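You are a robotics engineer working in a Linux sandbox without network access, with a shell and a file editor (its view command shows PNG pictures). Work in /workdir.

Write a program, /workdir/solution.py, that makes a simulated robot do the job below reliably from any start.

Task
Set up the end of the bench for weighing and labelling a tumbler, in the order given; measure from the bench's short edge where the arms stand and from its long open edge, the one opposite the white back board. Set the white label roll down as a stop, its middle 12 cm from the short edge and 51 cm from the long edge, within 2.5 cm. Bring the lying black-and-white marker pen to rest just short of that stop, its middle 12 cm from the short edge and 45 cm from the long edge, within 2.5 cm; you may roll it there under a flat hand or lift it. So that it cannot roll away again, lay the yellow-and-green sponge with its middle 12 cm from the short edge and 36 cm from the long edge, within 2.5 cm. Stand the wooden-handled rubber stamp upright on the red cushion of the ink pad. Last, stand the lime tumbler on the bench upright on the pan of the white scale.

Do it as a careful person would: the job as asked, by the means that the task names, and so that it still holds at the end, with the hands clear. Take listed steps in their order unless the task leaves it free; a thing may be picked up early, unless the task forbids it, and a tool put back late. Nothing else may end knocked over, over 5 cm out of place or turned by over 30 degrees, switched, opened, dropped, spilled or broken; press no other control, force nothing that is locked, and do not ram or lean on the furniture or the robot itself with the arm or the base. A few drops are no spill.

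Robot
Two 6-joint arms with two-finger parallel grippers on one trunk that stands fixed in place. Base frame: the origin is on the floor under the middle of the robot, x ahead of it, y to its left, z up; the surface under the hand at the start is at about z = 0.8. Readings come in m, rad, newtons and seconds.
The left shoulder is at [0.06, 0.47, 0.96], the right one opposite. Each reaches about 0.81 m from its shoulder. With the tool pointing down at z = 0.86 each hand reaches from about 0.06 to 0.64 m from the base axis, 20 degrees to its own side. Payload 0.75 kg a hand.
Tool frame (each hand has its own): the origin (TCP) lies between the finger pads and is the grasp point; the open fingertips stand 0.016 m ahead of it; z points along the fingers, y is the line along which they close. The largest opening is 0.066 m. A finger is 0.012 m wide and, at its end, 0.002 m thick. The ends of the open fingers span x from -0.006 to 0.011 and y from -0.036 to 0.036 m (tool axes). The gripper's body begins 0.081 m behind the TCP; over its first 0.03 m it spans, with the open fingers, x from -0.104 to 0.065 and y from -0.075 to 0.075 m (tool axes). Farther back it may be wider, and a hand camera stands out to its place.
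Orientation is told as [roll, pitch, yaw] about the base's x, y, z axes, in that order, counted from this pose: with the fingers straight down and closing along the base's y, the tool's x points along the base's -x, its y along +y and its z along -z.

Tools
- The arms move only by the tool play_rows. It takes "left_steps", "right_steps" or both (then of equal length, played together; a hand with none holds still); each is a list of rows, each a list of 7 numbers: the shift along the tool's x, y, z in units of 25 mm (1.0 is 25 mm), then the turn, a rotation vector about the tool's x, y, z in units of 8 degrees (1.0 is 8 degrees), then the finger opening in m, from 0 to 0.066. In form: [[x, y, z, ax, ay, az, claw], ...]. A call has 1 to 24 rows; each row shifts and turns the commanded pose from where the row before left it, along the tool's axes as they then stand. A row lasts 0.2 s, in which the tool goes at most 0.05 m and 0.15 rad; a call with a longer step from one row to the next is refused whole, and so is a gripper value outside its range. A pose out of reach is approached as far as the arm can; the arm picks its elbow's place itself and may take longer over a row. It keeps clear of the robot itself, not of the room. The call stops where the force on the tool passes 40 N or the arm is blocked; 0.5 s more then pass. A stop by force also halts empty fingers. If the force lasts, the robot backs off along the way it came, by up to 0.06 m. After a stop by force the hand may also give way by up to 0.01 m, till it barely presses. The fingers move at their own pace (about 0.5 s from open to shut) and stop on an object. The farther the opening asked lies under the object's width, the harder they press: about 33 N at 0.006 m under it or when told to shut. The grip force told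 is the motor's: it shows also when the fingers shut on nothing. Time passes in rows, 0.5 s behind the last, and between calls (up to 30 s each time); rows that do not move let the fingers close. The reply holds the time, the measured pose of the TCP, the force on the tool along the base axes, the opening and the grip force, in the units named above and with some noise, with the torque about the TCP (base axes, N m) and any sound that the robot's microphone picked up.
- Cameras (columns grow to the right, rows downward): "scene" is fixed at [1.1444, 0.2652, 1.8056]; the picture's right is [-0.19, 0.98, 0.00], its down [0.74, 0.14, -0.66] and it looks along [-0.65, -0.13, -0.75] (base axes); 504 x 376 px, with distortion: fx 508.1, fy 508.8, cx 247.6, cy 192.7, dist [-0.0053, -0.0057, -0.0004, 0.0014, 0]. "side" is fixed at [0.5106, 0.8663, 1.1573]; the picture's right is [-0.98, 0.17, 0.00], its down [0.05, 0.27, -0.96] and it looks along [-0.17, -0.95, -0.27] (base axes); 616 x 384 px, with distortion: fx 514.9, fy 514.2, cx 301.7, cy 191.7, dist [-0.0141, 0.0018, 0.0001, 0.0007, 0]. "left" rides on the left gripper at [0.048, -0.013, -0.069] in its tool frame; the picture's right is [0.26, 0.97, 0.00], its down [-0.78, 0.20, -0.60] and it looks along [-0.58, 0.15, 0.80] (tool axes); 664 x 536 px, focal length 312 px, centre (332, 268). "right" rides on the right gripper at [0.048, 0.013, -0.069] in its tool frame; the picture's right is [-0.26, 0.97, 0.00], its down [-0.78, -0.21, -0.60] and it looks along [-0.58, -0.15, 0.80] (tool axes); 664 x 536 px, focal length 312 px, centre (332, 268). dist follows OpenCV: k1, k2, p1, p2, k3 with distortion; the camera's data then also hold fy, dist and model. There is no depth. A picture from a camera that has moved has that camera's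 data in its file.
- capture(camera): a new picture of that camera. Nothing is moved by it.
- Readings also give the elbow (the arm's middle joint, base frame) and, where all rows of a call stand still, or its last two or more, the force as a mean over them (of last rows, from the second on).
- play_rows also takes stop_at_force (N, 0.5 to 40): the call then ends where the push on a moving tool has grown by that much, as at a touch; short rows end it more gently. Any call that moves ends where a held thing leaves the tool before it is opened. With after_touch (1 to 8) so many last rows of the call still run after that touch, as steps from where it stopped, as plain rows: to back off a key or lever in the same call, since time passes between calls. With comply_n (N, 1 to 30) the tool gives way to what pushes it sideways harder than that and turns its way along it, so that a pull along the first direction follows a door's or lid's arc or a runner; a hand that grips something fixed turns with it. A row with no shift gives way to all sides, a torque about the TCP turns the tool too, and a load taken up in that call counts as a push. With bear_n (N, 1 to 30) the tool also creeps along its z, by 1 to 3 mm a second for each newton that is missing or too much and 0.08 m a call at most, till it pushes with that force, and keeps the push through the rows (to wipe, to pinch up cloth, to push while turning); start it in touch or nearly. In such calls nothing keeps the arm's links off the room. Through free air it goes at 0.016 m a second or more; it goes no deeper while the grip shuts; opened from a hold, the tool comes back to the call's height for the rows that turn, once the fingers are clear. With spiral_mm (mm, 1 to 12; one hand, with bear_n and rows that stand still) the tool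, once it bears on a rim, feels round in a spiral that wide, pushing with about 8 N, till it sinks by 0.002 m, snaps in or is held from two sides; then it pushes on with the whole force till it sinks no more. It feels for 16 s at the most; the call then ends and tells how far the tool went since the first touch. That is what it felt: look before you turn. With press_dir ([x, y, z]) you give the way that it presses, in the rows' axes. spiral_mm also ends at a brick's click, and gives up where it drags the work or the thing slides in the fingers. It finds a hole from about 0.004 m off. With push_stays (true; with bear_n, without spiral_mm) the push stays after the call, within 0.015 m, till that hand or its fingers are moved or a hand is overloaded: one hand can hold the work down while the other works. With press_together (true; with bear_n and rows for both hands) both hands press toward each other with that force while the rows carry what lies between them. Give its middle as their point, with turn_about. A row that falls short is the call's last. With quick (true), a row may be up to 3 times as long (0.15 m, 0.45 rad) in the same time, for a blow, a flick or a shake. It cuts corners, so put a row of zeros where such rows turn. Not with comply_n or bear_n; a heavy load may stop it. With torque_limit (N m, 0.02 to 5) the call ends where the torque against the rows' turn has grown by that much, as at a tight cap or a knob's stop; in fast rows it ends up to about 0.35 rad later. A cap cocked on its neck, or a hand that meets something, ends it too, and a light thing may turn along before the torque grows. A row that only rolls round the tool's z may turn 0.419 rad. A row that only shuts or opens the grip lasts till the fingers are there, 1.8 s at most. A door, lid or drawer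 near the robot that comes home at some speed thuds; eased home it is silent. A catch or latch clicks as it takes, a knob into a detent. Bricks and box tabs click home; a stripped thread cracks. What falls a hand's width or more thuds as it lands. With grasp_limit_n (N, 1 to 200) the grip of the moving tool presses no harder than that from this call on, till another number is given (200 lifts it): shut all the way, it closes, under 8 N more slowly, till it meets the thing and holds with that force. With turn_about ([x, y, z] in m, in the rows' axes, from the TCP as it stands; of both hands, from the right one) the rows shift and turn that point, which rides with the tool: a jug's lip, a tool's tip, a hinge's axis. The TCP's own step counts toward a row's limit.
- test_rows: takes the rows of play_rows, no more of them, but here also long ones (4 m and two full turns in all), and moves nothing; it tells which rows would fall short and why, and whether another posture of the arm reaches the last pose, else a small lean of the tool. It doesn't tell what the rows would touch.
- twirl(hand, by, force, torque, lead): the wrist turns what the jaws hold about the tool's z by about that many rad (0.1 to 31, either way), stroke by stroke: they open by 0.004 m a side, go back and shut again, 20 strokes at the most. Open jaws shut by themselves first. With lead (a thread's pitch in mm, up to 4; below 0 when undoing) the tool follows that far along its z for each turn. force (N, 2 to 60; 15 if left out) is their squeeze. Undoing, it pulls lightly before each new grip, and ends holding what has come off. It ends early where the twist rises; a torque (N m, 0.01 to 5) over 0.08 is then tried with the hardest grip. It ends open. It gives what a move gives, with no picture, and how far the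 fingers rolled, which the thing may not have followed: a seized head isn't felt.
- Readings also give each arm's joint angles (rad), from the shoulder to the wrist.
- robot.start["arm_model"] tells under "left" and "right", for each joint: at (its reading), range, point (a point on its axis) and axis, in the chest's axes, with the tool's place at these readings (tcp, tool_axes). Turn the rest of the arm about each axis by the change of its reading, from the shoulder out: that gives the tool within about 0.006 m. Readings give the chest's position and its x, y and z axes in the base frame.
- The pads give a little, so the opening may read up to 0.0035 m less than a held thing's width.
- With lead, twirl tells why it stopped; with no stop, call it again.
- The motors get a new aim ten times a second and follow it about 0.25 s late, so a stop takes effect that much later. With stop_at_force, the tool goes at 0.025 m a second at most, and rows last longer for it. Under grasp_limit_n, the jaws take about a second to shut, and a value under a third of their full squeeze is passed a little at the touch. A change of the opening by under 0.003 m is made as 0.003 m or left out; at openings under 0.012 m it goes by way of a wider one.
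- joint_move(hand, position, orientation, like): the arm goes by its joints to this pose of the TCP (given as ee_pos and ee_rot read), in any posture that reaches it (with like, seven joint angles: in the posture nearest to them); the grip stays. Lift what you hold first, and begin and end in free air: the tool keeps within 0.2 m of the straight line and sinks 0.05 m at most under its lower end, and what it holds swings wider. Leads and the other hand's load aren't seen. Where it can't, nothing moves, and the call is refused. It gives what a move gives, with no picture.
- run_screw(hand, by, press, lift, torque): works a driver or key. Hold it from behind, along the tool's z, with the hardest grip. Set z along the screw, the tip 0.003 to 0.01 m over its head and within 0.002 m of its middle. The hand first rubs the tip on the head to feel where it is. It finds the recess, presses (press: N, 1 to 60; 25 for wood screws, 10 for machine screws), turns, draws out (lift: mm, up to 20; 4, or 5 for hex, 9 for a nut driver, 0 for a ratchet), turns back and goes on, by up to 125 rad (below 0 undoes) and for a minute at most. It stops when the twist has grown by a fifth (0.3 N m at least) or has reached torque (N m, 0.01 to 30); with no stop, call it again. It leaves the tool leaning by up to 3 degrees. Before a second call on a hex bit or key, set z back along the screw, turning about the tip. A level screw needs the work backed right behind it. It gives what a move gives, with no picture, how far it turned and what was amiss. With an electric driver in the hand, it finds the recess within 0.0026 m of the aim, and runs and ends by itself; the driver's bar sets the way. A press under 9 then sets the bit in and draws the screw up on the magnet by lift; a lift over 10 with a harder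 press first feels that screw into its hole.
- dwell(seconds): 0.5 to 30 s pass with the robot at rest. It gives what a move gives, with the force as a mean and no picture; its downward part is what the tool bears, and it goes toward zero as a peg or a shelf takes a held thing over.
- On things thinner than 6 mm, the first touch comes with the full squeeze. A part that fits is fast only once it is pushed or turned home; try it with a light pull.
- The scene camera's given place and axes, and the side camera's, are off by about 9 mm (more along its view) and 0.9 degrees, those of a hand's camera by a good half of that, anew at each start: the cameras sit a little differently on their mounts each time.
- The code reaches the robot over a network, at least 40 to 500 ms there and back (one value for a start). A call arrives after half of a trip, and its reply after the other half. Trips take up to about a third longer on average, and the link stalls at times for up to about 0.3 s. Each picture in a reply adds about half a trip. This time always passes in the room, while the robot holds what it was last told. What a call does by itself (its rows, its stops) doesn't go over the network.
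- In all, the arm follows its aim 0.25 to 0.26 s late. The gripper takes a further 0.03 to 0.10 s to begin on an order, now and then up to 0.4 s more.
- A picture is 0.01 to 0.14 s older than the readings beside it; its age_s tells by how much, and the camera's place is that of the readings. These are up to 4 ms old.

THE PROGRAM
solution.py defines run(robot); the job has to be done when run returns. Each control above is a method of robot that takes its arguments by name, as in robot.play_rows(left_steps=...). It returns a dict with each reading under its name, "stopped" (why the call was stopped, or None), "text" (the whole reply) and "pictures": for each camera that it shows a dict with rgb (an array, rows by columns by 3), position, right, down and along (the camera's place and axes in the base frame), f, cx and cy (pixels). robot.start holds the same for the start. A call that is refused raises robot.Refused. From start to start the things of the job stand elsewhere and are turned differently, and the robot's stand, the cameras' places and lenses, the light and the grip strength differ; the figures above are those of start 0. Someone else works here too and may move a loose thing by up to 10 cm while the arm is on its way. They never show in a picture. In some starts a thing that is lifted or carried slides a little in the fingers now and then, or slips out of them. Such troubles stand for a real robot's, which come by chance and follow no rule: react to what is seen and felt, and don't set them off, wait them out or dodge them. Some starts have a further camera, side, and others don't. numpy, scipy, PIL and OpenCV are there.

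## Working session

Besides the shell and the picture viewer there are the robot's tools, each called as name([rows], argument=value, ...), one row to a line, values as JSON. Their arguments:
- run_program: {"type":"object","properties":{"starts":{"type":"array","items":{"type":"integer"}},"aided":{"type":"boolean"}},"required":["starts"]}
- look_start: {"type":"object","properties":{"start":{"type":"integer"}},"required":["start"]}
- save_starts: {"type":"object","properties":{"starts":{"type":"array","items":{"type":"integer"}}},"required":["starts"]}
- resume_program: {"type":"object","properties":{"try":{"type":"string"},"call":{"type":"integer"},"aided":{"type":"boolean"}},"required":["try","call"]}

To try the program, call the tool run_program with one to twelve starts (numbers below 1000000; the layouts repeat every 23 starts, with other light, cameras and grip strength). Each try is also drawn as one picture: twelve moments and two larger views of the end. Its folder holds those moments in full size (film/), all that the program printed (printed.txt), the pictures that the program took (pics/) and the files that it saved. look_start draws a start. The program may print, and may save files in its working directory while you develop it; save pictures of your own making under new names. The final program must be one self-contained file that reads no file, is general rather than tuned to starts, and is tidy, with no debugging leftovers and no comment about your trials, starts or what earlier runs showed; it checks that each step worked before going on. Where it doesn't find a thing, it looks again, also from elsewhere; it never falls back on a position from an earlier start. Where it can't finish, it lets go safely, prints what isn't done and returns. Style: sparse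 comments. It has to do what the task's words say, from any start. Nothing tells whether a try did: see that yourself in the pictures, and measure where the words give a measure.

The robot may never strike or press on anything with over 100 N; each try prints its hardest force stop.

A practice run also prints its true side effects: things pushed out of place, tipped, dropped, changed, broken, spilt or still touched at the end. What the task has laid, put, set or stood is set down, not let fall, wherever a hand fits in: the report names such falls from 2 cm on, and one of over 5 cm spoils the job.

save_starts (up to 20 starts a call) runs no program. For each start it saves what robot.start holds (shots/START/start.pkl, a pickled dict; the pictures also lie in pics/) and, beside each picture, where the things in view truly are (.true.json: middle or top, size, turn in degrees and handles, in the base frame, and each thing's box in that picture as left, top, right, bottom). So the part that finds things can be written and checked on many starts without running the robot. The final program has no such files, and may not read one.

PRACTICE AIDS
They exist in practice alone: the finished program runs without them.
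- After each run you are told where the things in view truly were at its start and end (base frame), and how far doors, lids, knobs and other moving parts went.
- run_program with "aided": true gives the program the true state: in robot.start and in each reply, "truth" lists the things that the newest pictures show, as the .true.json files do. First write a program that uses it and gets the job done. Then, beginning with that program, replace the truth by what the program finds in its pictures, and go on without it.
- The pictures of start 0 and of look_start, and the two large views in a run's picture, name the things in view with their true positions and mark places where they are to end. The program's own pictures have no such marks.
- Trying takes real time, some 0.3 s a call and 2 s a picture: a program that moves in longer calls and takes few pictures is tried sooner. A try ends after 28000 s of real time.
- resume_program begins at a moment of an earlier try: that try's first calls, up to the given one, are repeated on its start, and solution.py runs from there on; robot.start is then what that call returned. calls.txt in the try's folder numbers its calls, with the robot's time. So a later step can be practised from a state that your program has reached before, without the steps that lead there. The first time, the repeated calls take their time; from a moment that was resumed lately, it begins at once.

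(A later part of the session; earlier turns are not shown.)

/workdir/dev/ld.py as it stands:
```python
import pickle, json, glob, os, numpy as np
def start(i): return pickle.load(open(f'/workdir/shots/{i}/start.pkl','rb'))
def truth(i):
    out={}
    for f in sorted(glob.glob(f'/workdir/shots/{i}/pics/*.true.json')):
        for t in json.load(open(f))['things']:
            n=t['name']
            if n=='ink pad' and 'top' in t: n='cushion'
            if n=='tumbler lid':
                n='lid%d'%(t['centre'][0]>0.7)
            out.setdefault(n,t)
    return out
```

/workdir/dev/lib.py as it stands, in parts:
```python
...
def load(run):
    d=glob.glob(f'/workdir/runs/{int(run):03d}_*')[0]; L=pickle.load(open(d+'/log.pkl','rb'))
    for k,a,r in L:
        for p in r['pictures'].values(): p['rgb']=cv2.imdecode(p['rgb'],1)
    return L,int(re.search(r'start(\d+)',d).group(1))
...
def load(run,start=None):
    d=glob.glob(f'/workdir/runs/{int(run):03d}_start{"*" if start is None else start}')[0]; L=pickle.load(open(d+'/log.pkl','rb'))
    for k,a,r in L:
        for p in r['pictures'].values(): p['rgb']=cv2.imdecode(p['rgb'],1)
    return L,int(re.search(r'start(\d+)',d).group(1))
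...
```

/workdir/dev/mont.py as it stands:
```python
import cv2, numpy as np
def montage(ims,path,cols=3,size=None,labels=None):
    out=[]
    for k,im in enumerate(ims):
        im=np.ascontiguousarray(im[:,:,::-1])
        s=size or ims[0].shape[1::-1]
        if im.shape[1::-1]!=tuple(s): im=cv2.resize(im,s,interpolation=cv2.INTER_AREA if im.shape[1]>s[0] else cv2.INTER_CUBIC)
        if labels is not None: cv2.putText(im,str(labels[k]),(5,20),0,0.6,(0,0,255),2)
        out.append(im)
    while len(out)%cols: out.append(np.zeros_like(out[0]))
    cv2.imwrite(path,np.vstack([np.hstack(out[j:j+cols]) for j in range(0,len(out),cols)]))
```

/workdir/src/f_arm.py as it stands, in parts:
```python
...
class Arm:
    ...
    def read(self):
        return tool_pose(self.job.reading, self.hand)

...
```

```bash
cd /workdir && cat src/g_job.py dev/debug.py dev/build.py dev/lib.py dev/fr.py dev/fr2.py
```

```text
# ---------------------------------------------------------------- the job

ORDER = ("roll", "pen", "sponge", "stamp", "tumbler")
FROM_SHORT_EDGE = 0.12
FROM_LONG_EDGE = {"roll": 0.51, "pen": 0.45, "sponge": 0.36}
SUPPORT = {"stamp": ("pad", (0, 0, 0.014)), "tumbler": ("scale", (0, -0.018, 0.018))}
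PARK = {"left": np.array([0.33, 0.42, 1.15, rad(-75), 0, 0]), "right": np.array([0.3, -0.42, 1.15, rad(75), 0, 0])}
PINCH = np.array([0.0035, 0, 0.005])


class Hold:
    """How a thing is taken: its width there, the height of the pinch, the openings, and the choices left to the planner."""

    def __init__(self, width, height, wide, shut, pitches, rolls=(0,), along=(0,), square=False):
        self.width, self.height, self.wide, self.shut, self.square = width, height, wide, shut, square
        self.pitches, self.rolls, self.along = rad(pitches), rad(rolls), along
        self.loose = min(width + 0.012, OPEN)


HOLDS = {"roll": Hold(0.058, 0.025, OPEN, 0.0, (0, 10, 20, 30, 40)),
         "pen": Hold(0.018, 0.009, 0.036, 0.0, (0, 12, 24, 34), (0, -8, 8, -16, 16), (0, -0.015, 0.015), True),
         "sponge": Hold(0.066, 0.019, OPEN, 0.04, (0, 10, 20, 30), along=(0, -0.012, 0.012), square=True),
         "stamp": Hold(0.03, 0.0625, 0.056, 0.0, (0, 12, 24, 36, 48)),
         "tumbler": Hold(0.056, 0.14, OPEN, 0.0, (30, 40, 50, 58, 66, 74))}


class Plan:
    def __init__(self, name, hand, grip, turn, offset):
        self.name, self.hand, self.grip, self.turn, self.offset = name, hand, grip, turn, offset


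class Job:
    def __init__(self, robot):
        self.robot, self.reading = robot, robot.start
        self.world = World(robot.start)
        self.arms = {hand: Arm(self, hand) for hand in HANDS}
        self.cameras = [c for c in ("scene", "side") if c in robot.start["pictures"]]
        self.views = []

    def look(self, *cameras):
        seen = set()
        for camera in cameras:
            self.views.append(View(camera, self.robot.capture(camera=camera)["pictures"][camera], self.reading))
            seen |= self.world.observe(self.views[-1])
        return seen

    def travel(self, hand, q):
        arm = self.arms[hand]
        path, _ = Room(self.world, hand).route(arm.stance(), unwound(q, hand), arm.claw)
        if path is None:
            raise Mishap("no clear way")
        arm.move(path[1:])

    def park(self, hand):
        if norm(self.arms[hand].pose().p - PARK[hand][:3]) > 0.04:
            self.travel(hand, PARK[hand])

    def survey(self):
        world = self.world
        for camera in self.cameras + list(HANDS):
            self.views.append(View(camera, self.robot.start["pictures"][camera], self.reading))
            world.observe(self.views[-1])
        y = np.clip(max(pose.p[1] for pose in world.known().values()), 0.05, 0.3)
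        for hand, spots in (("right", [(0.4, y - 0.37, 0)]), ("left", [(0.42, y + 0.06, 60), (0.35, y + 0.02, -5)])):
            for x, y_spot, yaw in spots:
                self.travel(hand, Room(world, hand).viewpoint([x, y_spot, TOP], rad(yaw)))
                self.look(hand)
            self.park(hand)
            self.look(hand)
        self.look(*self.cameras)
        world.find_bench(self.views)
        world.far = max(pose.p[0] for pose in world.known().values()) + 0.07

    # -- where things are to go

    def target(self, name):
        if name in SUPPORT:
            support, place = SUPPORT[name]
            return Pose(self.world.pose[support](place), rot_z(self.world.pose[support].yaw))
        bench = self.world.pose["bench"]
        return Pose(bench([FROM_SHORT_EDGE, -FROM_LONG_EDGE[name], 0]), rot_z(bench.yaw))

    def goal(self, plan):
        return self.target(plan.name) * Pose(plan.offset, rot_z(plan.turn))

    def in_place(self, name):
        if name not in self.world.known():
            return False
        there = self.target(name).inv() * self.world.pose[name]
        if name == "stamp":
            return (np.abs(there(SKIN[name])[:, :2]) < (0.05, 0.032)).all()
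        return norm(there.p[:2]) < (0.04 if name == "tumbler" else 0.015)

    def goals(self, name):
        """The turns and offsets with which a thing may be set down, with their costs."""
        leeway = {"pen": (0, -7, 7, -14, 14), "sponge": (0, -12, 12, -24, 24, -36, 36), "stamp": (0, -10, 10, -20, 20)}.get(name)
        turns = [(rad(a + b), (a / 18) ** 2) for a in leeway for b in (0, 180)] if leeway else [(rad(a), 0) for a in range(0, 360, 20)]
        step = {"tumbler": 0.022, "stamp": 0}.get(name, 0.007)
        offsets = np.vstack([np.zeros(3), disc(step, 0, 8)]) if step else np.zeros((1, 3))
        room = Room(self.world, "left", (name, SUPPORT.get(name, [None])[0]))
        for turn, cost in turns:
            for offset in offsets:
                gap = distance(room.prisms, (self.target(name) * Pose(offset, rot_z(turn)))(SKIN[name])).min()
                if gap > 0.003:
                    yield turn, offset, cost + 0.8 * offset.any() + 4 * shortfall(gap, 0.015)

    def takes(self, name):
        """The stances in which a thing may be taken, with their costs."""
        hold, pose = HOLDS[name], self.world.pose[name]
        yaws = pose.yaw + rad([0, 180] if hold.square else np.arange(0, 360, 15))
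        yaw, roll, pitch, along = (a.ravel() for a in np.meshgrid(yaws, hold.rolls, hold.pitches, hold.along))
        q = np.c_[pose(np.c_[along, 0 * along, 0 * along + hold.height]), yaw, roll, pitch]
        R = turned(q)
        q[:, :3] -= R @ PINCH
        tips = np.vstack([finger_cut(side, hold.wide, 0) for side in (-1, 1)])
        q[:, 2] = np.maximum(q[:, 2], pose.p[2] + 0.0015 - (R[:, 2] @ tips.T).min(1))
        return q, (roll / rad(13)) ** 2 + (along / 0.02) ** 2 + 0.6 * (pitch - hold.pitches[0]) / rad(30)

    def choose(self, name):
        hold, pose, target = HOLDS[name], self.world.pose[name], self.target(name)
        takes, costs = self.takes(name)
        goals = list(self.goals(name))
        turn, offset, goal_cost = (np.array(a) for a in zip(*goals))
        options = []
        for hand in HANDS:
            room = Room(self.world, hand, (name,))
            around = prisms_of(name, pose)
            taking = costs + np.mean([room.strain(backed(takes, d), hold.wide, around=around) for d in (0, 0, 0.03, 0.06, 0.1)], 0) * 2
            good = np.flatnonzero(np.isfinite(taking))
            swing = target.yaw + turn - pose.yaw
            sets = np.repeat(takes[good, None], len(goals), 1)
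            sets[..., :3] = np.einsum("gij,kj->kgi", np.array([rot_z(a) for a in swing]), takes[good, :3] - pose.p) + target(offset)
            sets[..., 3] += swing
            sets = unwound(sets, hand)
            spare = room.spare(sets) if len(good) else np.zeros((0, len(goals)))
            rough = taking[good, None] + goal_cost + 0.35 * np.abs(sets[..., 3] - unwound(takes[good], hand)[:, None, 3])
            order = np.argsort(np.where(spare > 0, rough + 3 * shortfall(spare, 0.35), np.inf).ravel())[:min((spare > 0).sum(), 2500)]
            k, g = np.unravel_index(order, rough.shape)
            total = rough[k, g] + np.mean([room.strain(backed(sets[k, g], d), hold.loose) for d in (0, 0, 0.03, 0.06, 0.09)], 0) * 2
            options += [(total[i], hand, good[k[i]], g[i], sets[k[i], g[i]]) for i in np.flatnonzero(np.isfinite(total))]
        best, tried = (np.inf, None), []
        for cost, hand, k, g, q in sorted(options, key=lambda o: o[0]):
            key = np.r_[hand == "left", takes[k, 3] * 2, takes[k, 5] * 8, q[3] * 2]
            if any(np.abs(key - other).max() < 0.9 for other in tried):
                continue
            if cost + 0.5 > best[0] or len(tried) >= (12 if best[1] is None else 4):
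                break
            tried.append(key)
            plan = Plan(name, hand, pose_of(takes[k]).inv() * pose, turn[g], offset[g])
            _, way = self.carry_route(plan, raised(unwound(takes[k], hand), self.lift(pose)))
            best = min(best, (cost + way, plan), key=lambda b: b[0])
            note("   option", hand, np.degrees(unwound(takes[k], hand)[3:]).round(), np.degrees(q[3]).round(), offset[g], cost, way)
        return best[1]

    @staticmethod
    def lift(pose):
        return max(TOP + 0.028 - pose.p[2], 0.018)

    def setting(self, plan):
        return stance_of(self.goal(plan) * plan.grip.inv(), plan.hand)

    def taking(self, plan):
        return stance_of(self.world.pose[plan.name] * plan.grip.inv(), plan.hand)

    def carry_route(self, plan, start):
        end = raised(self.setting(plan), self.lift(self.goal(plan)))
        return Room(self.world, plan.hand, (plan.name,)).route(start, end, HOLDS[plan.name].width, plan.grip(SKIN[plan.name]))

    def standoff(self, plan):
        """How far back along the fingers their tips are clear of the thing."""
        backs = np.arange(0.02, 0.15, 0.005)
        tips = plan.grip.inv()(np.c_[0 * backs, 0 * backs, TIP - backs])
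        return backs[np.argmax(distance(prisms_of(plan.name, Pose()), tips) > 0.011)]

    # -- one thing, from its place to its goal

    def take(self, plan):
        world, arm, name, hold = self.world, self.arms[plan.hand], plan.name, HOLDS[plan.name]
        near = self.standoff(plan)
        arm.claw = OPEN
        self.travel(plan.hand, backed(self.taking(plan), near + 0.06))
        for back, limit in ((near, 0.02), (near, 0.008)):
            before = world.pose[name]
            world.loosen(name, spread(0.002, 0, 0, rad(2) if PERIOD[name] else 0))
            if name not in self.look(plan.hand):
                raise Mishap("not in sight")
            if norm(world.pose[name].p - before.p) > limit:
                raise Mishap("moved")
            note("  miss", 1000 * arm.pose().to(pose_of(backed(self.taking(plan), back))))
            arm.move(backed(self.taking(plan), back), 0.015)
            arm.settle(backed(self.taking(plan), back), 0.001)
        if hold.wide < OPEN:
            arm.grip(hold.wide)
        stopped = arm.follow(self.taking(plan), 0.008)
        note("  down", stopped, 1000 * arm.pose().to(pose_of(self.taking(plan))), self.reading[plan.hand + "_contact_force"])
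        arm.settle(self.taking(plan), 0.002, 1)
        self.look(plan.hand)
        note("  before grip", 1000 * arm.pose().to(pose_of(self.taking(plan))))
        arm.grip(hold.shut)
        note("  gripped", arm.opening(), self.reading[plan.hand + "_gripper_force"])
        grip = arm.pose().inv() * world.pose[name]
        grip.p[1] -= grip([0, 0, hold.height])[1]
        plan.grip = grip
        world.held, world.grip = name, (plan.hand, grip)

    def put(self, plan):
        world, arm, name, hold = self.world, self.arms[plan.hand], plan.name, HOLDS[plan.name]
        up = raised(arm.stance(), self.lift(world.pose[name]))
        path, _ = self.carry_route(plan, up)
        arm.move(up, 0.01)
        note("  lifted", arm.opening(), 1000 * arm.pose().to(pose_of(up)))
        self.look(plan.hand)
        arm.move(path[1:], 0.02)
        note("  carried", arm.opening(), 1000 * arm.pose().to(pose_of(path[-1])))
        self.look("scene", plan.hand)
        arm.move(raised(self.setting(plan), 0.01), 0.008)
        arm.settle(raised(self.setting(plan), 0.008), 0.002, 1)
        stopped = arm.follow(raised(self.setting(plan), -0.005), 0.003, stop_at_force=6)
        note("  set", stopped, 1000 * arm.pose().to(pose_of(self.setting(plan))), self.reading[plan.hand + "_contact_force"])
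        arm.grip(hold.loose)
        pose = arm.pose() * plan.grip
        world.reset(name, Pose([*pose.p[:2], self.goal(plan).p[2]], rot_z(pose.yaw)), spread(0.005, 0.0003, 0.003, 0.1 if PERIOD[name] else 0))
        world.held = None
        arm.move(backed(arm.stance(), self.standoff(plan)), 0.01, rest=0)
        arm.claw = OPEN
        arm.move(backed(arm.stance(), 0.04), 0.015)
        self.look(plan.hand)

    def bring(self, name):
        for _ in range(3):
            plan = self.choose(name)
            note("PLAN", name, plan.hand)
            self.park("left" if plan.hand == "right" else "right")
            try:
                self.take(plan)
            except Mishap as mishap:
                note("MISHAP", mishap)
                self.look("scene")
                continue
            self.put(plan)
            note("PLACED", name, self.in_place(name), 1000 * (self.target(name).inv() * self.world.pose[name]).p)
            return


def run(robot):
    job = Job(robot)
    job.survey()
    for name in ORDER:
        job.bring(name)
    for hand in HANDS:
        job.park(hand)
    job.look(*job.cameras)


# ---- development only
import pickle, time, traceback
_run = run
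class _Spy:
    def __init__(s, robot):
        s.r=robot; s.start=robot.start; s.Refused=robot.Refused; s.log=[('start',{},s.slim(robot.start))]; s.n=0
    def slim(s, r):
        r=dict(r); r['pictures']={c:{k:(v if k!='rgb' else cv2.imencode('.png',np.ascontiguousarray(v))[1]) for k,v in p.items()} for c,p in r.get('pictures',{}).items()}
        return r
    def __getattr__(s, k):
        def f(**a):
            r=getattr(s.r,k)(**a); s.n+=1; s.log.append((k,a,s.slim(r))); return r
        return f
_notes=[]
def note(*a):
    t=' '.join(str(np.round(x,4).tolist()) if isinstance(x,(np.ndarray,float,np.floating)) else str(x) for x in a)
    _notes.append('%3d %s'%(_spy.n,t))
_observe=World.observe
def _obs(W,v):
    seen=_observe(W,v)
    note('  look',v.name,''.join((n[:2].upper() if n in v.fresh else n[:2]) for n in THINGS if n in seen),
         *( [np.round(1000*W.pose[v.name].p).astype(int).tolist(),np.round(np.degrees(rotvec(W.pose[v.name].R)),1).tolist()] if v.name in HANDS else []))
    _spy.log[-1][2].setdefault('est',{})[v.name]=({n:(p.p,p.R) for n,p in W.pose.items()},(v.cam.p,v.cam.R),W.held,set(W.lost))
    return seen
World.observe=_obs
def run(robot):
    global _spy
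    _spy=_Spy(robot); t0=time.process_time()
    try: _run(_spy)
    except Exception: note(traceback.format_exc()); print(traceback.format_exc()[-600:])
    finally:
        print('calls',_spy.n,'pictures',sum(l[0]=='capture' for l in _spy.log),'cpu %.0f'%(time.process_time()-t0))
        pickle.dump(_spy.log,open('log.pkl','wb')); open('notes.txt','w').write('\n'.join(_notes)+'\n')
import glob,sys,re
s=''.join(open(f).read().rstrip('\n')+'\n\n\n' for f in sorted(glob.glob('/workdir/src/*.py'))).rstrip('\n')+'\n'
if 'final' in sys.argv: s=re.sub(r'(?m)^ *note\(.*\n','',s)
else: s+=open('/workdir/dev/debug.py').read()
compile(s,'solution.py','exec')
open('/workdir/solution.py','w').write(s); print(s.count('\n'),'lines')
import glob
for _f in sorted(glob.glob('/workdir/src/*.py')): exec(compile(open(_f).read(),_f,'exec'))
import sys; sys.path.insert(0,'/workdir/dev')
from ld import *
from mont import montage
TN={'roll':'label roll','pen':'marker pen','sponge':'sponge','stamp':'rubber stamp','pad':'cushion','tumbler':'lime travel tumbler','scale':'kitchen scale pan'}
def tpose(T):
    out={}
    for n,k in TN.items():
        if k not in T: continue
        t=T[k]; c=np.array(t.get('centre',t.get('top')),float)
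        y=t.get('yaw')
        if y is None:
            q=np.array(t['corners']); d=q[0]-q[3]; y=np.degrees(np.arctan2(d[1],d[0]))
        y=np.radians(y)
        if n=='scale': y+=np.pi; c=c+rot_z(y)@[0,0.018,0]
        out[n]=Pose([c[0],c[1],TOP],rot_z(y))
    return out
def tdict(lst):
    out={}
    for t in lst:
        n=t['name']
        if n=='ink pad' and 'top' in t: n='cushion'
        out.setdefault(n,t)
    return out
def overlay(v,W,zoom=1):
    im=np.uint8(np.clip(v.im*150,0,255)); im=cv2.resize(im,None,fx=zoom,fy=zoom,interpolation=cv2.INTER_CUBIC)
    for n,pose in W.known().items():
        for part in PARTS[n]:
            p,_=v.outline(pose(part.points),step=3,most=200)
            if len(p):
                for u in v.project(p)[0]:
                    x,y=np.int32(np.rint((u+0.5)*zoom-0.5))
                    if 0<=x<im.shape[1] and 0<=y<im.shape[0]: im[y,x]=(255,0,255)
    if 'bench' in W.pose:
        a=np.arange(0,0.75,0.005)
        for l in (np.c_[0*a,-a,0*a],np.c_[a,0*a,0*a],np.c_[a,0*a-BOARD_FROM_EDGE,0*a]):
            for u in v.project(W.pose['bench'](l))[0]:
                x,y=np.int32(np.rint((u+0.5)*zoom-0.5))
                if 0<=x<im.shape[1] and 0<=y<im.shape[0]: im[y,x]=(0,0,255)
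    return im
def bench_true(i):
    l=i%23
    y0=0.40 if l in(0,15) else 0.25 if l in(1,2,4,5,7,10,17,20) else 0.30 if l in(18,19,21) else 0.35
    return np.array([0.28 if l==22 else 0.23,y0,TOP])
def note(*a): print(*[np.round(x,4).tolist() if isinstance(x,(np.ndarray,float,np.floating)) else x for x in a])
def load(run):
    d=glob.glob(f'/workdir/runs/{int(run):03d}_*')[0]; L=pickle.load(open(d+'/log.pkl','rb'))
    for k,a,r in L:
        for p in r['pictures'].values(): p['rgb']=cv2.imdecode(p['rgb'],1)
    return L,int(re.search(r'start(\d+)',d).group(1))
import re
def load(run,start=None):
    d=glob.glob(f'/workdir/runs/{int(run):03d}_start{"*" if start is None else start}')[0]; L=pickle.load(open(d+'/log.pkl','rb'))
    for k,a,r in L:
        for p in r['pictures'].values(): p['rgb']=cv2.imdecode(p['rgb'],1)
    return L,int(re.search(r'start(\d+)',d).group(1))
def views_of(L):
    last=None
    for n,(k,a,r) in enumerate(L):
        if k!='capture': last=r
        for c in ['scene','side','left','right']:
            if c in r['pictures']:
                v=View(c,r['pictures'][c],last); v.n=n; v.est=r.get('est',{}).get(c); v.truth=r.get('truth'); yield v
def restore(v):
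    W=World(None); P,cam,held,lost=v.est; W.pose={n:Pose(*x) for n,x in P.items()}; W.lost=lost; v.cam=Pose(*cam); return W
exec(open('/workdir/dev/lib.py').read())
def ik(hand,T):
    e,w,a,_=posture(hand,T.p,T.R); s=shoulder(hand); u=e-s; f=w-e
    az=np.arctan2((w-s)[1],(w-s)[0]); fl=np.array([np.cos(az),np.sin(az),0])
    l=np.arctan2(u[2],u@fl); return np.r_[az,l,l-np.arctan2(f[2],f@fl),a]
def jac(hand,T):
    J=np.zeros((6,6))
    for k in range(6):
        d=np.zeros(6); d[k]=1e-5; J[:,k]=(ik(hand,T.nudged(d))-ik(hand,T))/1e-5
    return np.linalg.inv(J)
def series(L,hand):
    cmd=tool_pose(L[0][2],hand); out=[]; prev=ik(hand,cmd)
    for n,(k,a,r) in enumerate(L):
        if k!='play_rows' or hand+'_steps' not in a: continue
        qs=[ik(hand,cmd)]
        for row in a[hand+'_steps']:
            cmd=cmd*Pose(np.array(row[:3])*0.025,rot(np.array(row[3:6])*rad(8))); qs.append(ik(hand,cmd))
        T=tool_pose(r,hand); q=ik(hand,T)
        rest=all(abs(np.array(x[:6])).max()<1e-9 for x in a[hand+'_steps'][-3:])
        tau=jac(hand,T).T@np.r_[r[hand+'_contact_force'],r[hand+'_torque']]
        if r['stopped'] or 'out of reach' in r['text']: cmd=T; rest=False
        out.append(dict(n=n,q=q,dq=q-prev,lag=ik(hand,cmd)-q,tau=tau,rest=rest,qs=np.array(qs),stopped=r['stopped'],held=r[hand+'_gripper_force']>5)); prev=q
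    return out
if __name__=='__main__':
    np.set_printoptions(precision=2,suppress=True,linewidth=200)
    L,_=load(sys.argv[1],sys.argv[2])
    for o in series(L,sys.argv[3])[:int(sys.argv[4])]:
        print('%3d'%o['n'],'R' if o['rest'] else 'S' if o['stopped'] else ' ','H' if o['held'] else ' ',' '.join('%6.1f'%x for x in np.degrees(o['dq'])),'|',' '.join('%5.2f'%x for x in np.degrees(o['lag'])),'|',' '.join('%5.2f'%x for x in o['tau']))
__name__='x'; exec(open('/workdir/dev/fr.py').read())
from scipy.optimize import least_squares
np.set_printoptions(precision=2,suppress=True,linewidth=200)
def lever(q):
    e=0.306*np.cos(q[...,1]); f=0.3*np.cos(q[...,1]-q[...,2]); h=0.1*np.cos(q[...,1]-q[...,2]-q[...,4])
    return np.stack([0*e,e+f+h-0.45,f+h-0.3,0*e,0*e,0*e],-1)
def sim(S,x):
    b0,b1,c=np.radians(np.r_[x[:6]]),np.radians(np.r_[0,x[6:8],0,0,0]),np.radians(np.r_[0,x[8:10],0,0,0])
    state=np.zeros(6); out=[]; ok=False
    for o in S:
        q=o['q']-o['dq']; cmd=q+state+c*lever(q)
        for d in np.diff(o['qs'],axis=0):
            cmd=cmd+d; g=lever(q); b=b0+b1*g; q=np.clip(q,cmd-c*g-b,cmd-c*g+b)
        state=cmd-c*lever(q)-q
        if o['stopped']: state*=0
        if ok and o['rest']: out.append(np.degrees(q-o['q']))
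        ok=o['rest']
    return np.array(out)
for i in (3,0,5,7):
    L,_=load(8,i)
    for h in HANDS:
        S=series(L,h)
        if len(S)<25: continue
        r=least_squares(lambda x:sim(S,x).ravel(),[.2,1,.35,.1,.1,.1,0,0,0,0],loss='soft_l1',f_scale=0.2,diff_step=1e-3)
        print(i,h,len(S),r.x,'rms',np.sqrt((sim(S,r.x)**2).mean(0)),'none',np.sqrt((sim(S,0*r.x)**2).mean(0))[:3])
```

```bash
cd /workdir && ls runs | tail -30 && ls runs/008_start0 runs/008_start0/film && cat runs/008_start0/notes.txt | head -150
```

```text
003_start17
004_start4
005_start3
006_start0
006_start1
006_start10
006_start15
006_start16
006_start18
006_start2
006_start21
006_start22
006_start28
006_start32
006_start9
007_start0
007_start3
007_start5
007_start7
008_start0
008_start3
008_start5
008_start7
runs/008_start0:
calls.txt
film
film.png
log.pkl
notes.txt
pics
printed.txt
solution.py

runs/008_start0/film:
00_0s.png
01_21s.png
02_40s.png
03_62s.png
04_85s.png
05_105s.png
06_131s.png
07_160s.png
08_200s.png
09_249s.png
10_296s.png
11_333s.png
  0   look scene ROPESPSTPATU
  0   look side ropesppatu
  0   look left ropesptu [-8, -5, 2] [-0.6, -4.1, -5.4]
  0   look right ropatu [-4, -3, 1] [-0.8, -0.6, -0.4]
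  2   look right ropatu [-5, -5, 1] [-0.4, -0.7, -0.6]
  4   look right ropesppatu [-2, -5, 2] [-0.6, 1.3, -0.3]
  6   look left pespSC [-3, -4, 3] [1.7, -3.7, -5.0]
  8   look left ropespsttusc [-3, 0, 4] [0.9, -4.1, -4.9]
 10   look left rosppatusc [-6, 7, 7] [2.0, -4.0, -4.4]
 11   look scene ropespstpatusc
 12   look side ropesppatusc
 12    option right [105.0, 0.0, 20.0] 65.0 [0.0, 0.0, 0.0] 0.9407 0.1938
 12 PLAN roll right
 14   look right ropespsttu [-1, -2, 1] [-1.1, 0.8, 0.4]
 14   miss [-3.52, 16.686, -63.2966, 28.5645, 24.035, -10.0069]
 19   look right ropesttu [-1, -1, 1] [-1.1, 0.9, 0.4]
 19   miss [0.7006, -1.7521, 0.8262, 3.406, -3.2521, -7.081]
 24   down None [-2.7834, 0.6389, -23.5513, -25.413, 22.7239, 4.5893] [-12.2, -17.9, 1.2]
 26   look right ro [-2, 0, 0] [-1.1, 0.9, 0.4]
 26   before grip [-1.215, -1.5687, 0.0638, -6.0919, 2.2354, 1.1326]
 27   gripped 0.0567 32.4
 28   lifted 0.0567 [3.4, 2.9, 22.1517, 28.3268, -24.3164, 0.3638]
 29   look right  [-2, 0, 0] [-1.1, 0.9, 0.4]
 30   carried 0.0567 [0.7123, -4.4405, -6.9615, -3.4963, -2.1249, -6.2105]
 31   look scene pespstpatusc
 32   look right sttu [-4, -3, 1] [-0.8, 1.1, 0.1]
 35   set stopped in row 6 (right hand): the force on the tool changed by as much as was asked; the commanded pose now lies on the row's line, as far along as the tool got [-0.0479, 0.8048, -1.4944, 2.633, -1.9305, 6.9234] [-2.4, -1.8, -2.1]
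 39   look right ropestpatu [-4, -5, -1] [-0.0, 0.7, 0.1]
 39 PLACED roll True [0.31, -1.1965, 0.0933]
 39    option left [-0.0, -8.0, 0.0] 0.0 [-0.0049, 0.0049, 0.0] 2.573 0.5407
 39    option left [-0.0, -8.0, 12.0] 0.0 [-0.0049, 0.0049, 0.0] 2.6103 0.4494
 39 PLAN pen left
 42   look left pespsc [-5, -5, 4] [1.5, -4.5, -6.1]
 42   miss [10.2024, 4.4772, -59.9211, 5.2974, 17.795, 37.0816]
 47   look left pespsc [-5, -3, 2] [1.0, -4.6, -6.7]
 47   miss [1.3121, -2.0647, 3.6464, 2.5147, 0.4322, 4.9031]
 51   down None [-0.4928, 2.1172, -6.4678, 7.6781, 7.6526, 0.0599] [-9.1, 7.1, 4.4]
 53   look left pespsc [-5, -3, 3] [1.0, -4.6, -6.8]
 53   before grip [-1.6335, 2.0214, -2.2414, 7.7872, 6.4226, 10.4901]
 54   gripped 0.0154 32.7
 55   lifted 0.0154 [4.2, -3.4, 12.4873, -20.0506, -25.3767, -4.4689]
 56   look left sc [-5, -4, 3] [1.1, -4.5, -6.8]
 57   carried 0.0154 [-4.2433, 0.7612, -9.9845, 9.4291, 21.1846, -0.9738]
 58   look scene spstpatusc
 59   look left ropa [-11, -11, 2] [-1.2, -4.7, -7.9]
 62   set stopped in row 4 (left hand): the force on the tool changed by as much as was asked; the commanded pose now lies on the row's line, as far along as the tool got [-0.2168, -1.8147, -1.788, -13.0773, -6.2099, 1.6051] [-5.3, 8.1, -2.4]
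 66   look left ropestpa [-12, -13, 2] [-0.1, -4.4, -5.7]
 66 PLACED pen True [-5.1848, 6.7291, 0.0895]
 66    option left [0.0, 0.0, 10.0] 0.0 [0.0, 0.0, 0.0] 0.5228 0.6123
 66 PLAN sponge left
 68   look left spsc [-4, 0, 5] [2.0, -3.8, -6.0]
 68   miss [8.1907, -13.1193, -78.9207, -1.1391, -3.4922, 8.4053]
 73   look left spsc [-3, -2, 3] [2.0, -3.8, -6.5]
 73   miss [1.9804, 1.4638, 4.1092, -3.9322, -6.1153, 5.6313]
 78   down None [-5.4777, 3.9952, -16.4838, 14.8019, 35.0946, 4.4851] [1.3, -0.3, 8.7]
 80   look left sc [-4, -2, 3] [2.1, -3.8, -6.8]
 80   before grip [0.6234, -0.9157, 3.3809, -1.8718, 1.7128, 1.328]
 81   gripped 0.04 0.0
 82   lifted 0.04 [6.7, -3.1, 14.3494, -17.6111, -35.0506, -2.8627]
 83   look left  [-4, -2, 3] [2.1, -3.8, -6.8]
 85   carried 0.04 [-6.3519, 0.3773, -15.7523, 7.2208, 36.122, 9.6961]
 86   look scene ropestpatusc
 87   look left pe [-8, -11, 3] [0.8, -2.7, -5.9]
 90   set stopped in row 7 (left hand): the force on the tool changed by as much as was asked; the commanded pose now lies on the row's line, as far along as the tool got [-0.2692, 0.5188, -0.9046, 0.7819, -2.2635, 6.6153] [1.7, -4.2, 2.0]
 94   look left pepatu [-8, -11, 0] [0.1, -4.0, -5.8]
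 94 PLACED sponge True [-0.4749, -1.0543, 0.0088]
 94    option right [42.0, 0.0, 36.0] 49.0 [0.0, 0.0, 0.0] 1.4304 0.3073
 94 PLAN stamp right
 97   look right stpatusc [0, -1, 2] [-0.9, 0.7, -0.3]
 97   miss [29.6614, 23.4144, -49.5817, 32.3153, -0.6931, 15.7973]
101   look right stpatusc [0, 0, 1] [-0.9, 0.9, -0.0]
101   miss [-0.416, -1.2036, 1.4211, 2.27, -1.6848, -9.6442]
107   down None [2.4095, -2.4216, -13.9607, -14.4245, 8.8503, 0.1721] [-12.6, -19.0, 1.3]
109   look right stpatusc [0, 0, 0] [-0.9, 0.9, -0.0]
109   before grip [-0.7082, -1.5383, -0.5785, -9.8062, 5.0634, -9.5276]
110   gripped 0.0295 32.5
111   lifted 0.0295 [2.1, 3.5, 24.8375, 32.7787, -21.4942, 1.0366]
112   look right patu [-1, 0, 0] [-0.9, 0.9, -0.1]
113   carried 0.0295 [-0.9373, -3.8644, 0.8248, -10.3639, -17.8702, -8.4721]
114   look scene patusc
115   look right  [-1, 0, 0] [-0.9, 0.9, -0.1]
118   set stopped in row 9 (right hand): the force on the tool changed by as much as was asked; the commanded pose now lies on the row's line, as far along as the tool got [-0.5222, 0.3255, -7.1862, -6.337, 15.5573, 4.6346] [1.4, 1.6, 1.1]
122   look right stpatusc [-2, -2, 0] [-0.7, 1.4, 0.5]
122 PLACED stamp True [6.6218, -5.6089, 0.1033]
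122    option left [-30.0, 0.0, 40.0] -30.0 [0.0, 0.0, 0.0] 0.7166 0.3566
122 PLAN tumbler left
125   look left stpatusc [-11, -10, 9] [1.8, -5.4, -5.5]
125   miss [36.311, -20.4852, -63.0664, -29.9524, 35.4827, -7.9842]
130   look left stpatusc [-12, -11, 7] [1.7, -5.3, -5.8]
130   miss [-0.4087, 1.4803, 4.0073, -3.7432, -0.6093, 5.6145]
135   down None [2.1203, 0.8791, -11.7839, 18.6935, 11.5535, 6.7158] [-9.7, 7.6, 1.4]
137   look left stpatusc [-12, -12, 7] [1.7, -5.0, -6.1]
137   before grip [-0.208, 1.7692, 0.1809, 8.7337, -4.3696, 4.0291]
138   gripped 0.0553 32.8
139   lifted 0.0553 [1.7, -1.2, 21.2612, -28.6614, -24.5462, -4.4957]
140   look left stpasc [-11, -12, 7] [1.8, -5.0, -6.0]
141   carried 0.0553 [0.2414, 1.7666, -15.6328, 24.3364, 21.2778, 10.8415]
142   look scene ropepasc
143   look left  [-11, -12, 7] [1.8, -5.0, -6.0]
146   set None [-0.9278, 0.8527, -0.9306, 5.4102, 9.36, 8.829] [7.7, -2.8, 6.9]
150   look left tu [-11, -13, 7] [3.3, -5.7, -6.6]
150 PLACED tumbler True [1.9969, -3.2547, -0.0102]
152   look scene ropepatusc
153   look side rostpatusc
```

View /workdir/start0/pics/000_scene.png

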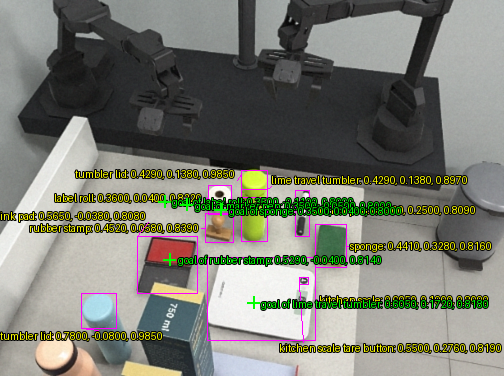

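View /workdir/runs/008_start0/film.png

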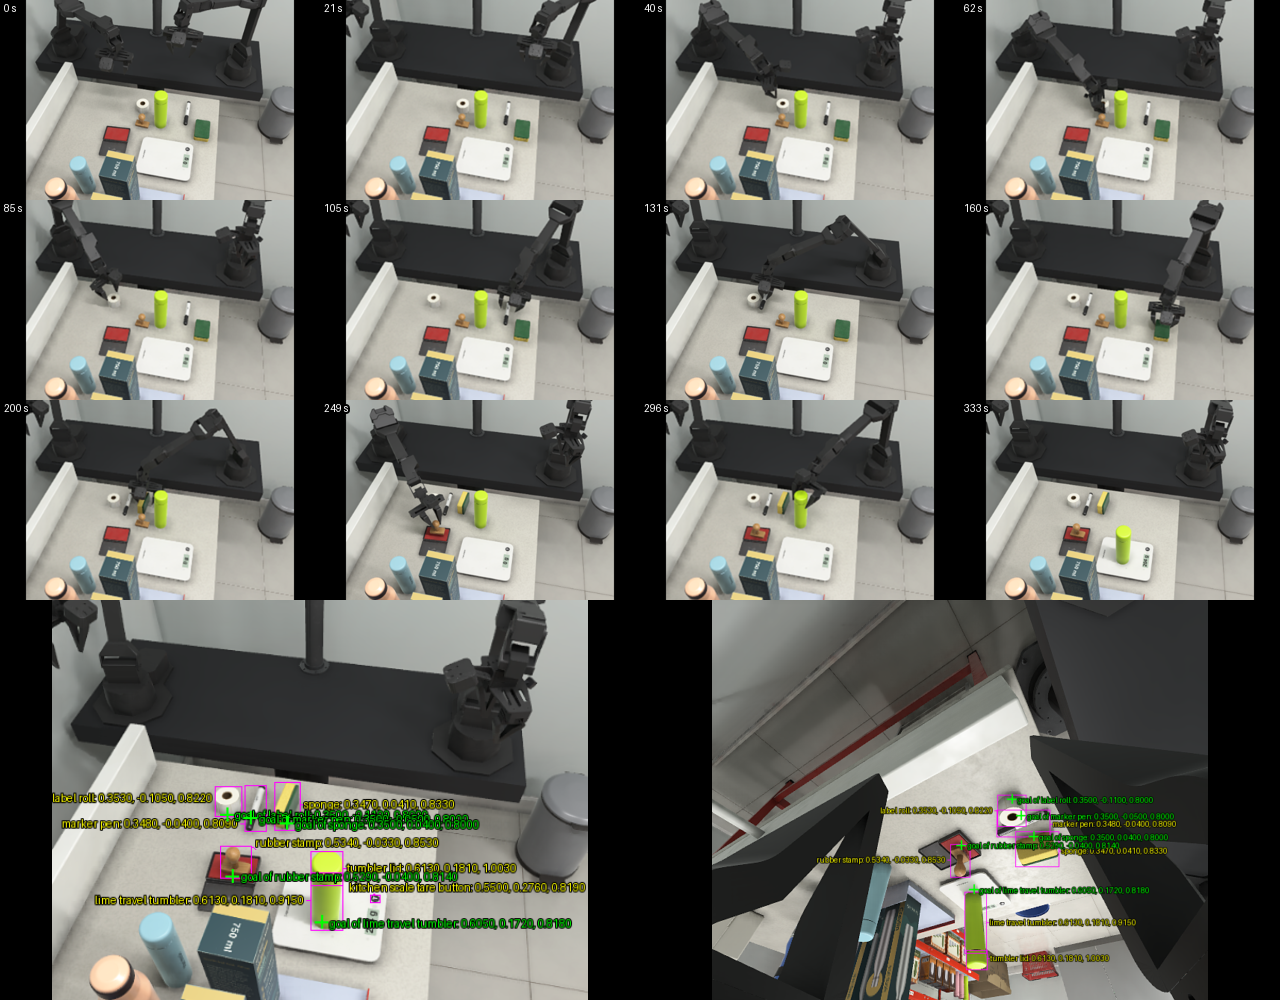

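```bash
cd /workdir && cat runs/008_start0/printed.txt | head -30; head -20 runs/008_start0/calls.txt; python - <<'E'
exec(open('/workdir/dev/lib.py').read())
L,_=load(8,0)
print(L[35][2]['text'])
print({k:v for k,v in L[35][2].items() if k not in('text','pictures','truth')})
print(L[36][1])
for t in L[153][2].get('truth',[]): print(t)
E
```

```text
calls 153 pictures 44 cpu 32
1 4.8 s play_rows
2 5.1 s capture
3 10.6 s play_rows
4 10.9 s capture
5 15.8 s play_rows
6 16.2 s capture
7 21.1 s play_rows
8 21.4 s capture
9 26.3 s play_rows
10 26.6 s capture
11 27.3 s capture
12 28.0 s capture
13 39.7 s play_rows
14 40.1 s capture
15 43.6 s play_rows
16 45.4 s play_rows
17 47.2 s play_rows
18 49.1 s play_rows
19 49.4 s capture
20 51.5 s play_rows
clock: 80.5
left_ee_pos: [0.3307, 0.4225, 1.1473]
left_ee_rot: [-0.066, -0.007, -1.227]
left_contact_force: [-2.1, 0.9, -3.2]
left_torque: [-0.09, -0.37, 0.1]
left_opening: 0.0659
left_gripper_force: 0.1
left_joint angles: [0.147, -0.206, 0.0, 1.504, 0.04, 1.899, -1.07]
left_elbow: [0.057, 0.4701, 1.266]
right_ee_pos: [0.3542, -0.0995, 0.8314]
right_ee_rot: [-0.016, -0.372, 1.133]
right_contact_force: [-2.4, -1.8, -2.1]
right_torque: [0.48, -0.29, -0.12]
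right_opening: 0.0567
right_gripper_force: 33.2
right_joint angles: [0.866, 0.408, 0.0, 1.868, 0.168, 0.51, -0.398]
right_elbow: [0.1728, -0.3379, 1.2119]
right joints allow a turn about the tool's z of: [3.491, -2.618]
chest position: [0.0, 0.0002, 0.9601]
chest axes: [[1.0, 0.0, 0.0], [0.0, 1.0, 0.0], [0.0, 0.0, 1.0]]
stopped in row 6 (right hand): the force on the tool changed by as much as was asked; the commanded pose now lies on the row's line, as far along as the tool got
{'stopped': "stopped in row 6 (right hand): the force on the tool changed by as much as was asked; the commanded pose now lies on the row's line, as far along as the tool got", 'clock': 80.5, 'left_ee_pos': [0.3307, 0.4225, 1.1473], 'left_ee_rot': [-0.066, -0.007, -1.227], 'left_contact_force': [-2.1, 0.9, -3.2], 'left_torque': [-0.09, -0.37, 0.1], 'left_opening': 0.0659, 'left_gripper_force': 0.1, 'left_joint angles': [0.147, -0.206, 0.0, 1.504, 0.04, 1.899, -1.07], 'left_elbow': [0.057, 0.4701, 1.266], 'right_ee_pos': [0.3542, -0.0995, 0.8314], 'right_ee_rot': [-0.016, -0.372, 1.133], 'right_contact_force': [-2.4, -1.8, -2.1], 'right_torque': [0.48, -0.29, -0.12], 'right_opening': 0.0567, 'right_gripper_force': 33.2, 'right_joint angles': [0.866, 0.408, 0.0, 1.868, 0.168, 0.51, -0.398], 'right_elbow': [0.1728, -0.3379, 1.2119], "right joints allow a turn about the tool's z of": [3.491, -2.618], 'chest position': [0.0, 0.0002, 0.9601], 'chest axes': [[1.0, 0.0, 0.0], [0.0, 1.0, 0.0], [0.0, 0.0, 1.0]], 'stopped in row 6 (right hand)': "the force on the tool changed by as much as was asked; the commanded pose now lies on the row's line, as far along as the tool got"}
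{'right_steps': [[0.0, 0.0, 0.0, 0.0, 0.0, 0.0, 0.066], [0.0, 0.0, 0.0, 0.0, 0.0, 0.0, 0.066], [0.0, 0.0, 0.0, 0.0, 0.0, 0.0, 0.066]]}
{'name': 'label roll', 'centre': [0.353, -0.105, 0.822], 'size': [0.058, 0.058, 0.044], 'yaw': -7.0, 'tilt': 0, 'foot_top_z': [0.8, 0.844]}
{'name': 'marker pen', 'centre': [0.348, -0.04, 0.809], 'size': [0.135, 0.02, 0.018], 'yaw': 1.0, 'tilt': 0, 'foot_top_z': [0.8, 0.818]}
{'name': 'sponge', 'centre': [0.347, 0.041, 0.833], 'corners': [[0.395, 0.052, 0.852], [0.302, 0.06, 0.851], [0.3, 0.03, 0.814], [0.392, 0.022, 0.813]], 'top_z': 0.865}
{'name': 'rubber stamp', 'centre': [0.534, -0.033, 0.853], 'size': [0.062, 0.032, 0.078], 'yaw': -93.0, 'tilt': 0, 'foot_top_z': [0.814, 0.892], 'handles': [[0.534, -0.033, 0.875]]}
{'name': 'ink pad', 'top': [0.529, -0.04, 0.814], 'size': [0.096, 0.058], 'yaw': -87.0}
{'name': 'lime travel tumbler', 'centre': [0.613, 0.181, 0.915], 'size': [0.056, 0.056, 0.194], 'yaw': -84.0, 'tilt': 0, 'foot_top_z': [0.818, 1.012]}
{'name': 'kitchen scale pan', 'top': [0.605, 0.172, 0.818], 'size': [0.146, 0.14], 'yaw': 180.0}
{'name': 'tumbler lid', 'centre': [0.613, 0.181, 1.003], 'size': [0.056, 0.056, 0.029], 'yaw': -84.0, 'tilt': 0, 'foot_top_z': [0.989, 1.018]}
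{'name': 'kitchen scale tare button', 'centre': [0.55, 0.276, 0.819], 'handles': [[0.55, 0.276, 0.821]], 'moves': 'slides', 'axis': [0.0, 0.0, -1.0], 'now': -0.0, 'shut_open': [0.0, 0.002]}
```

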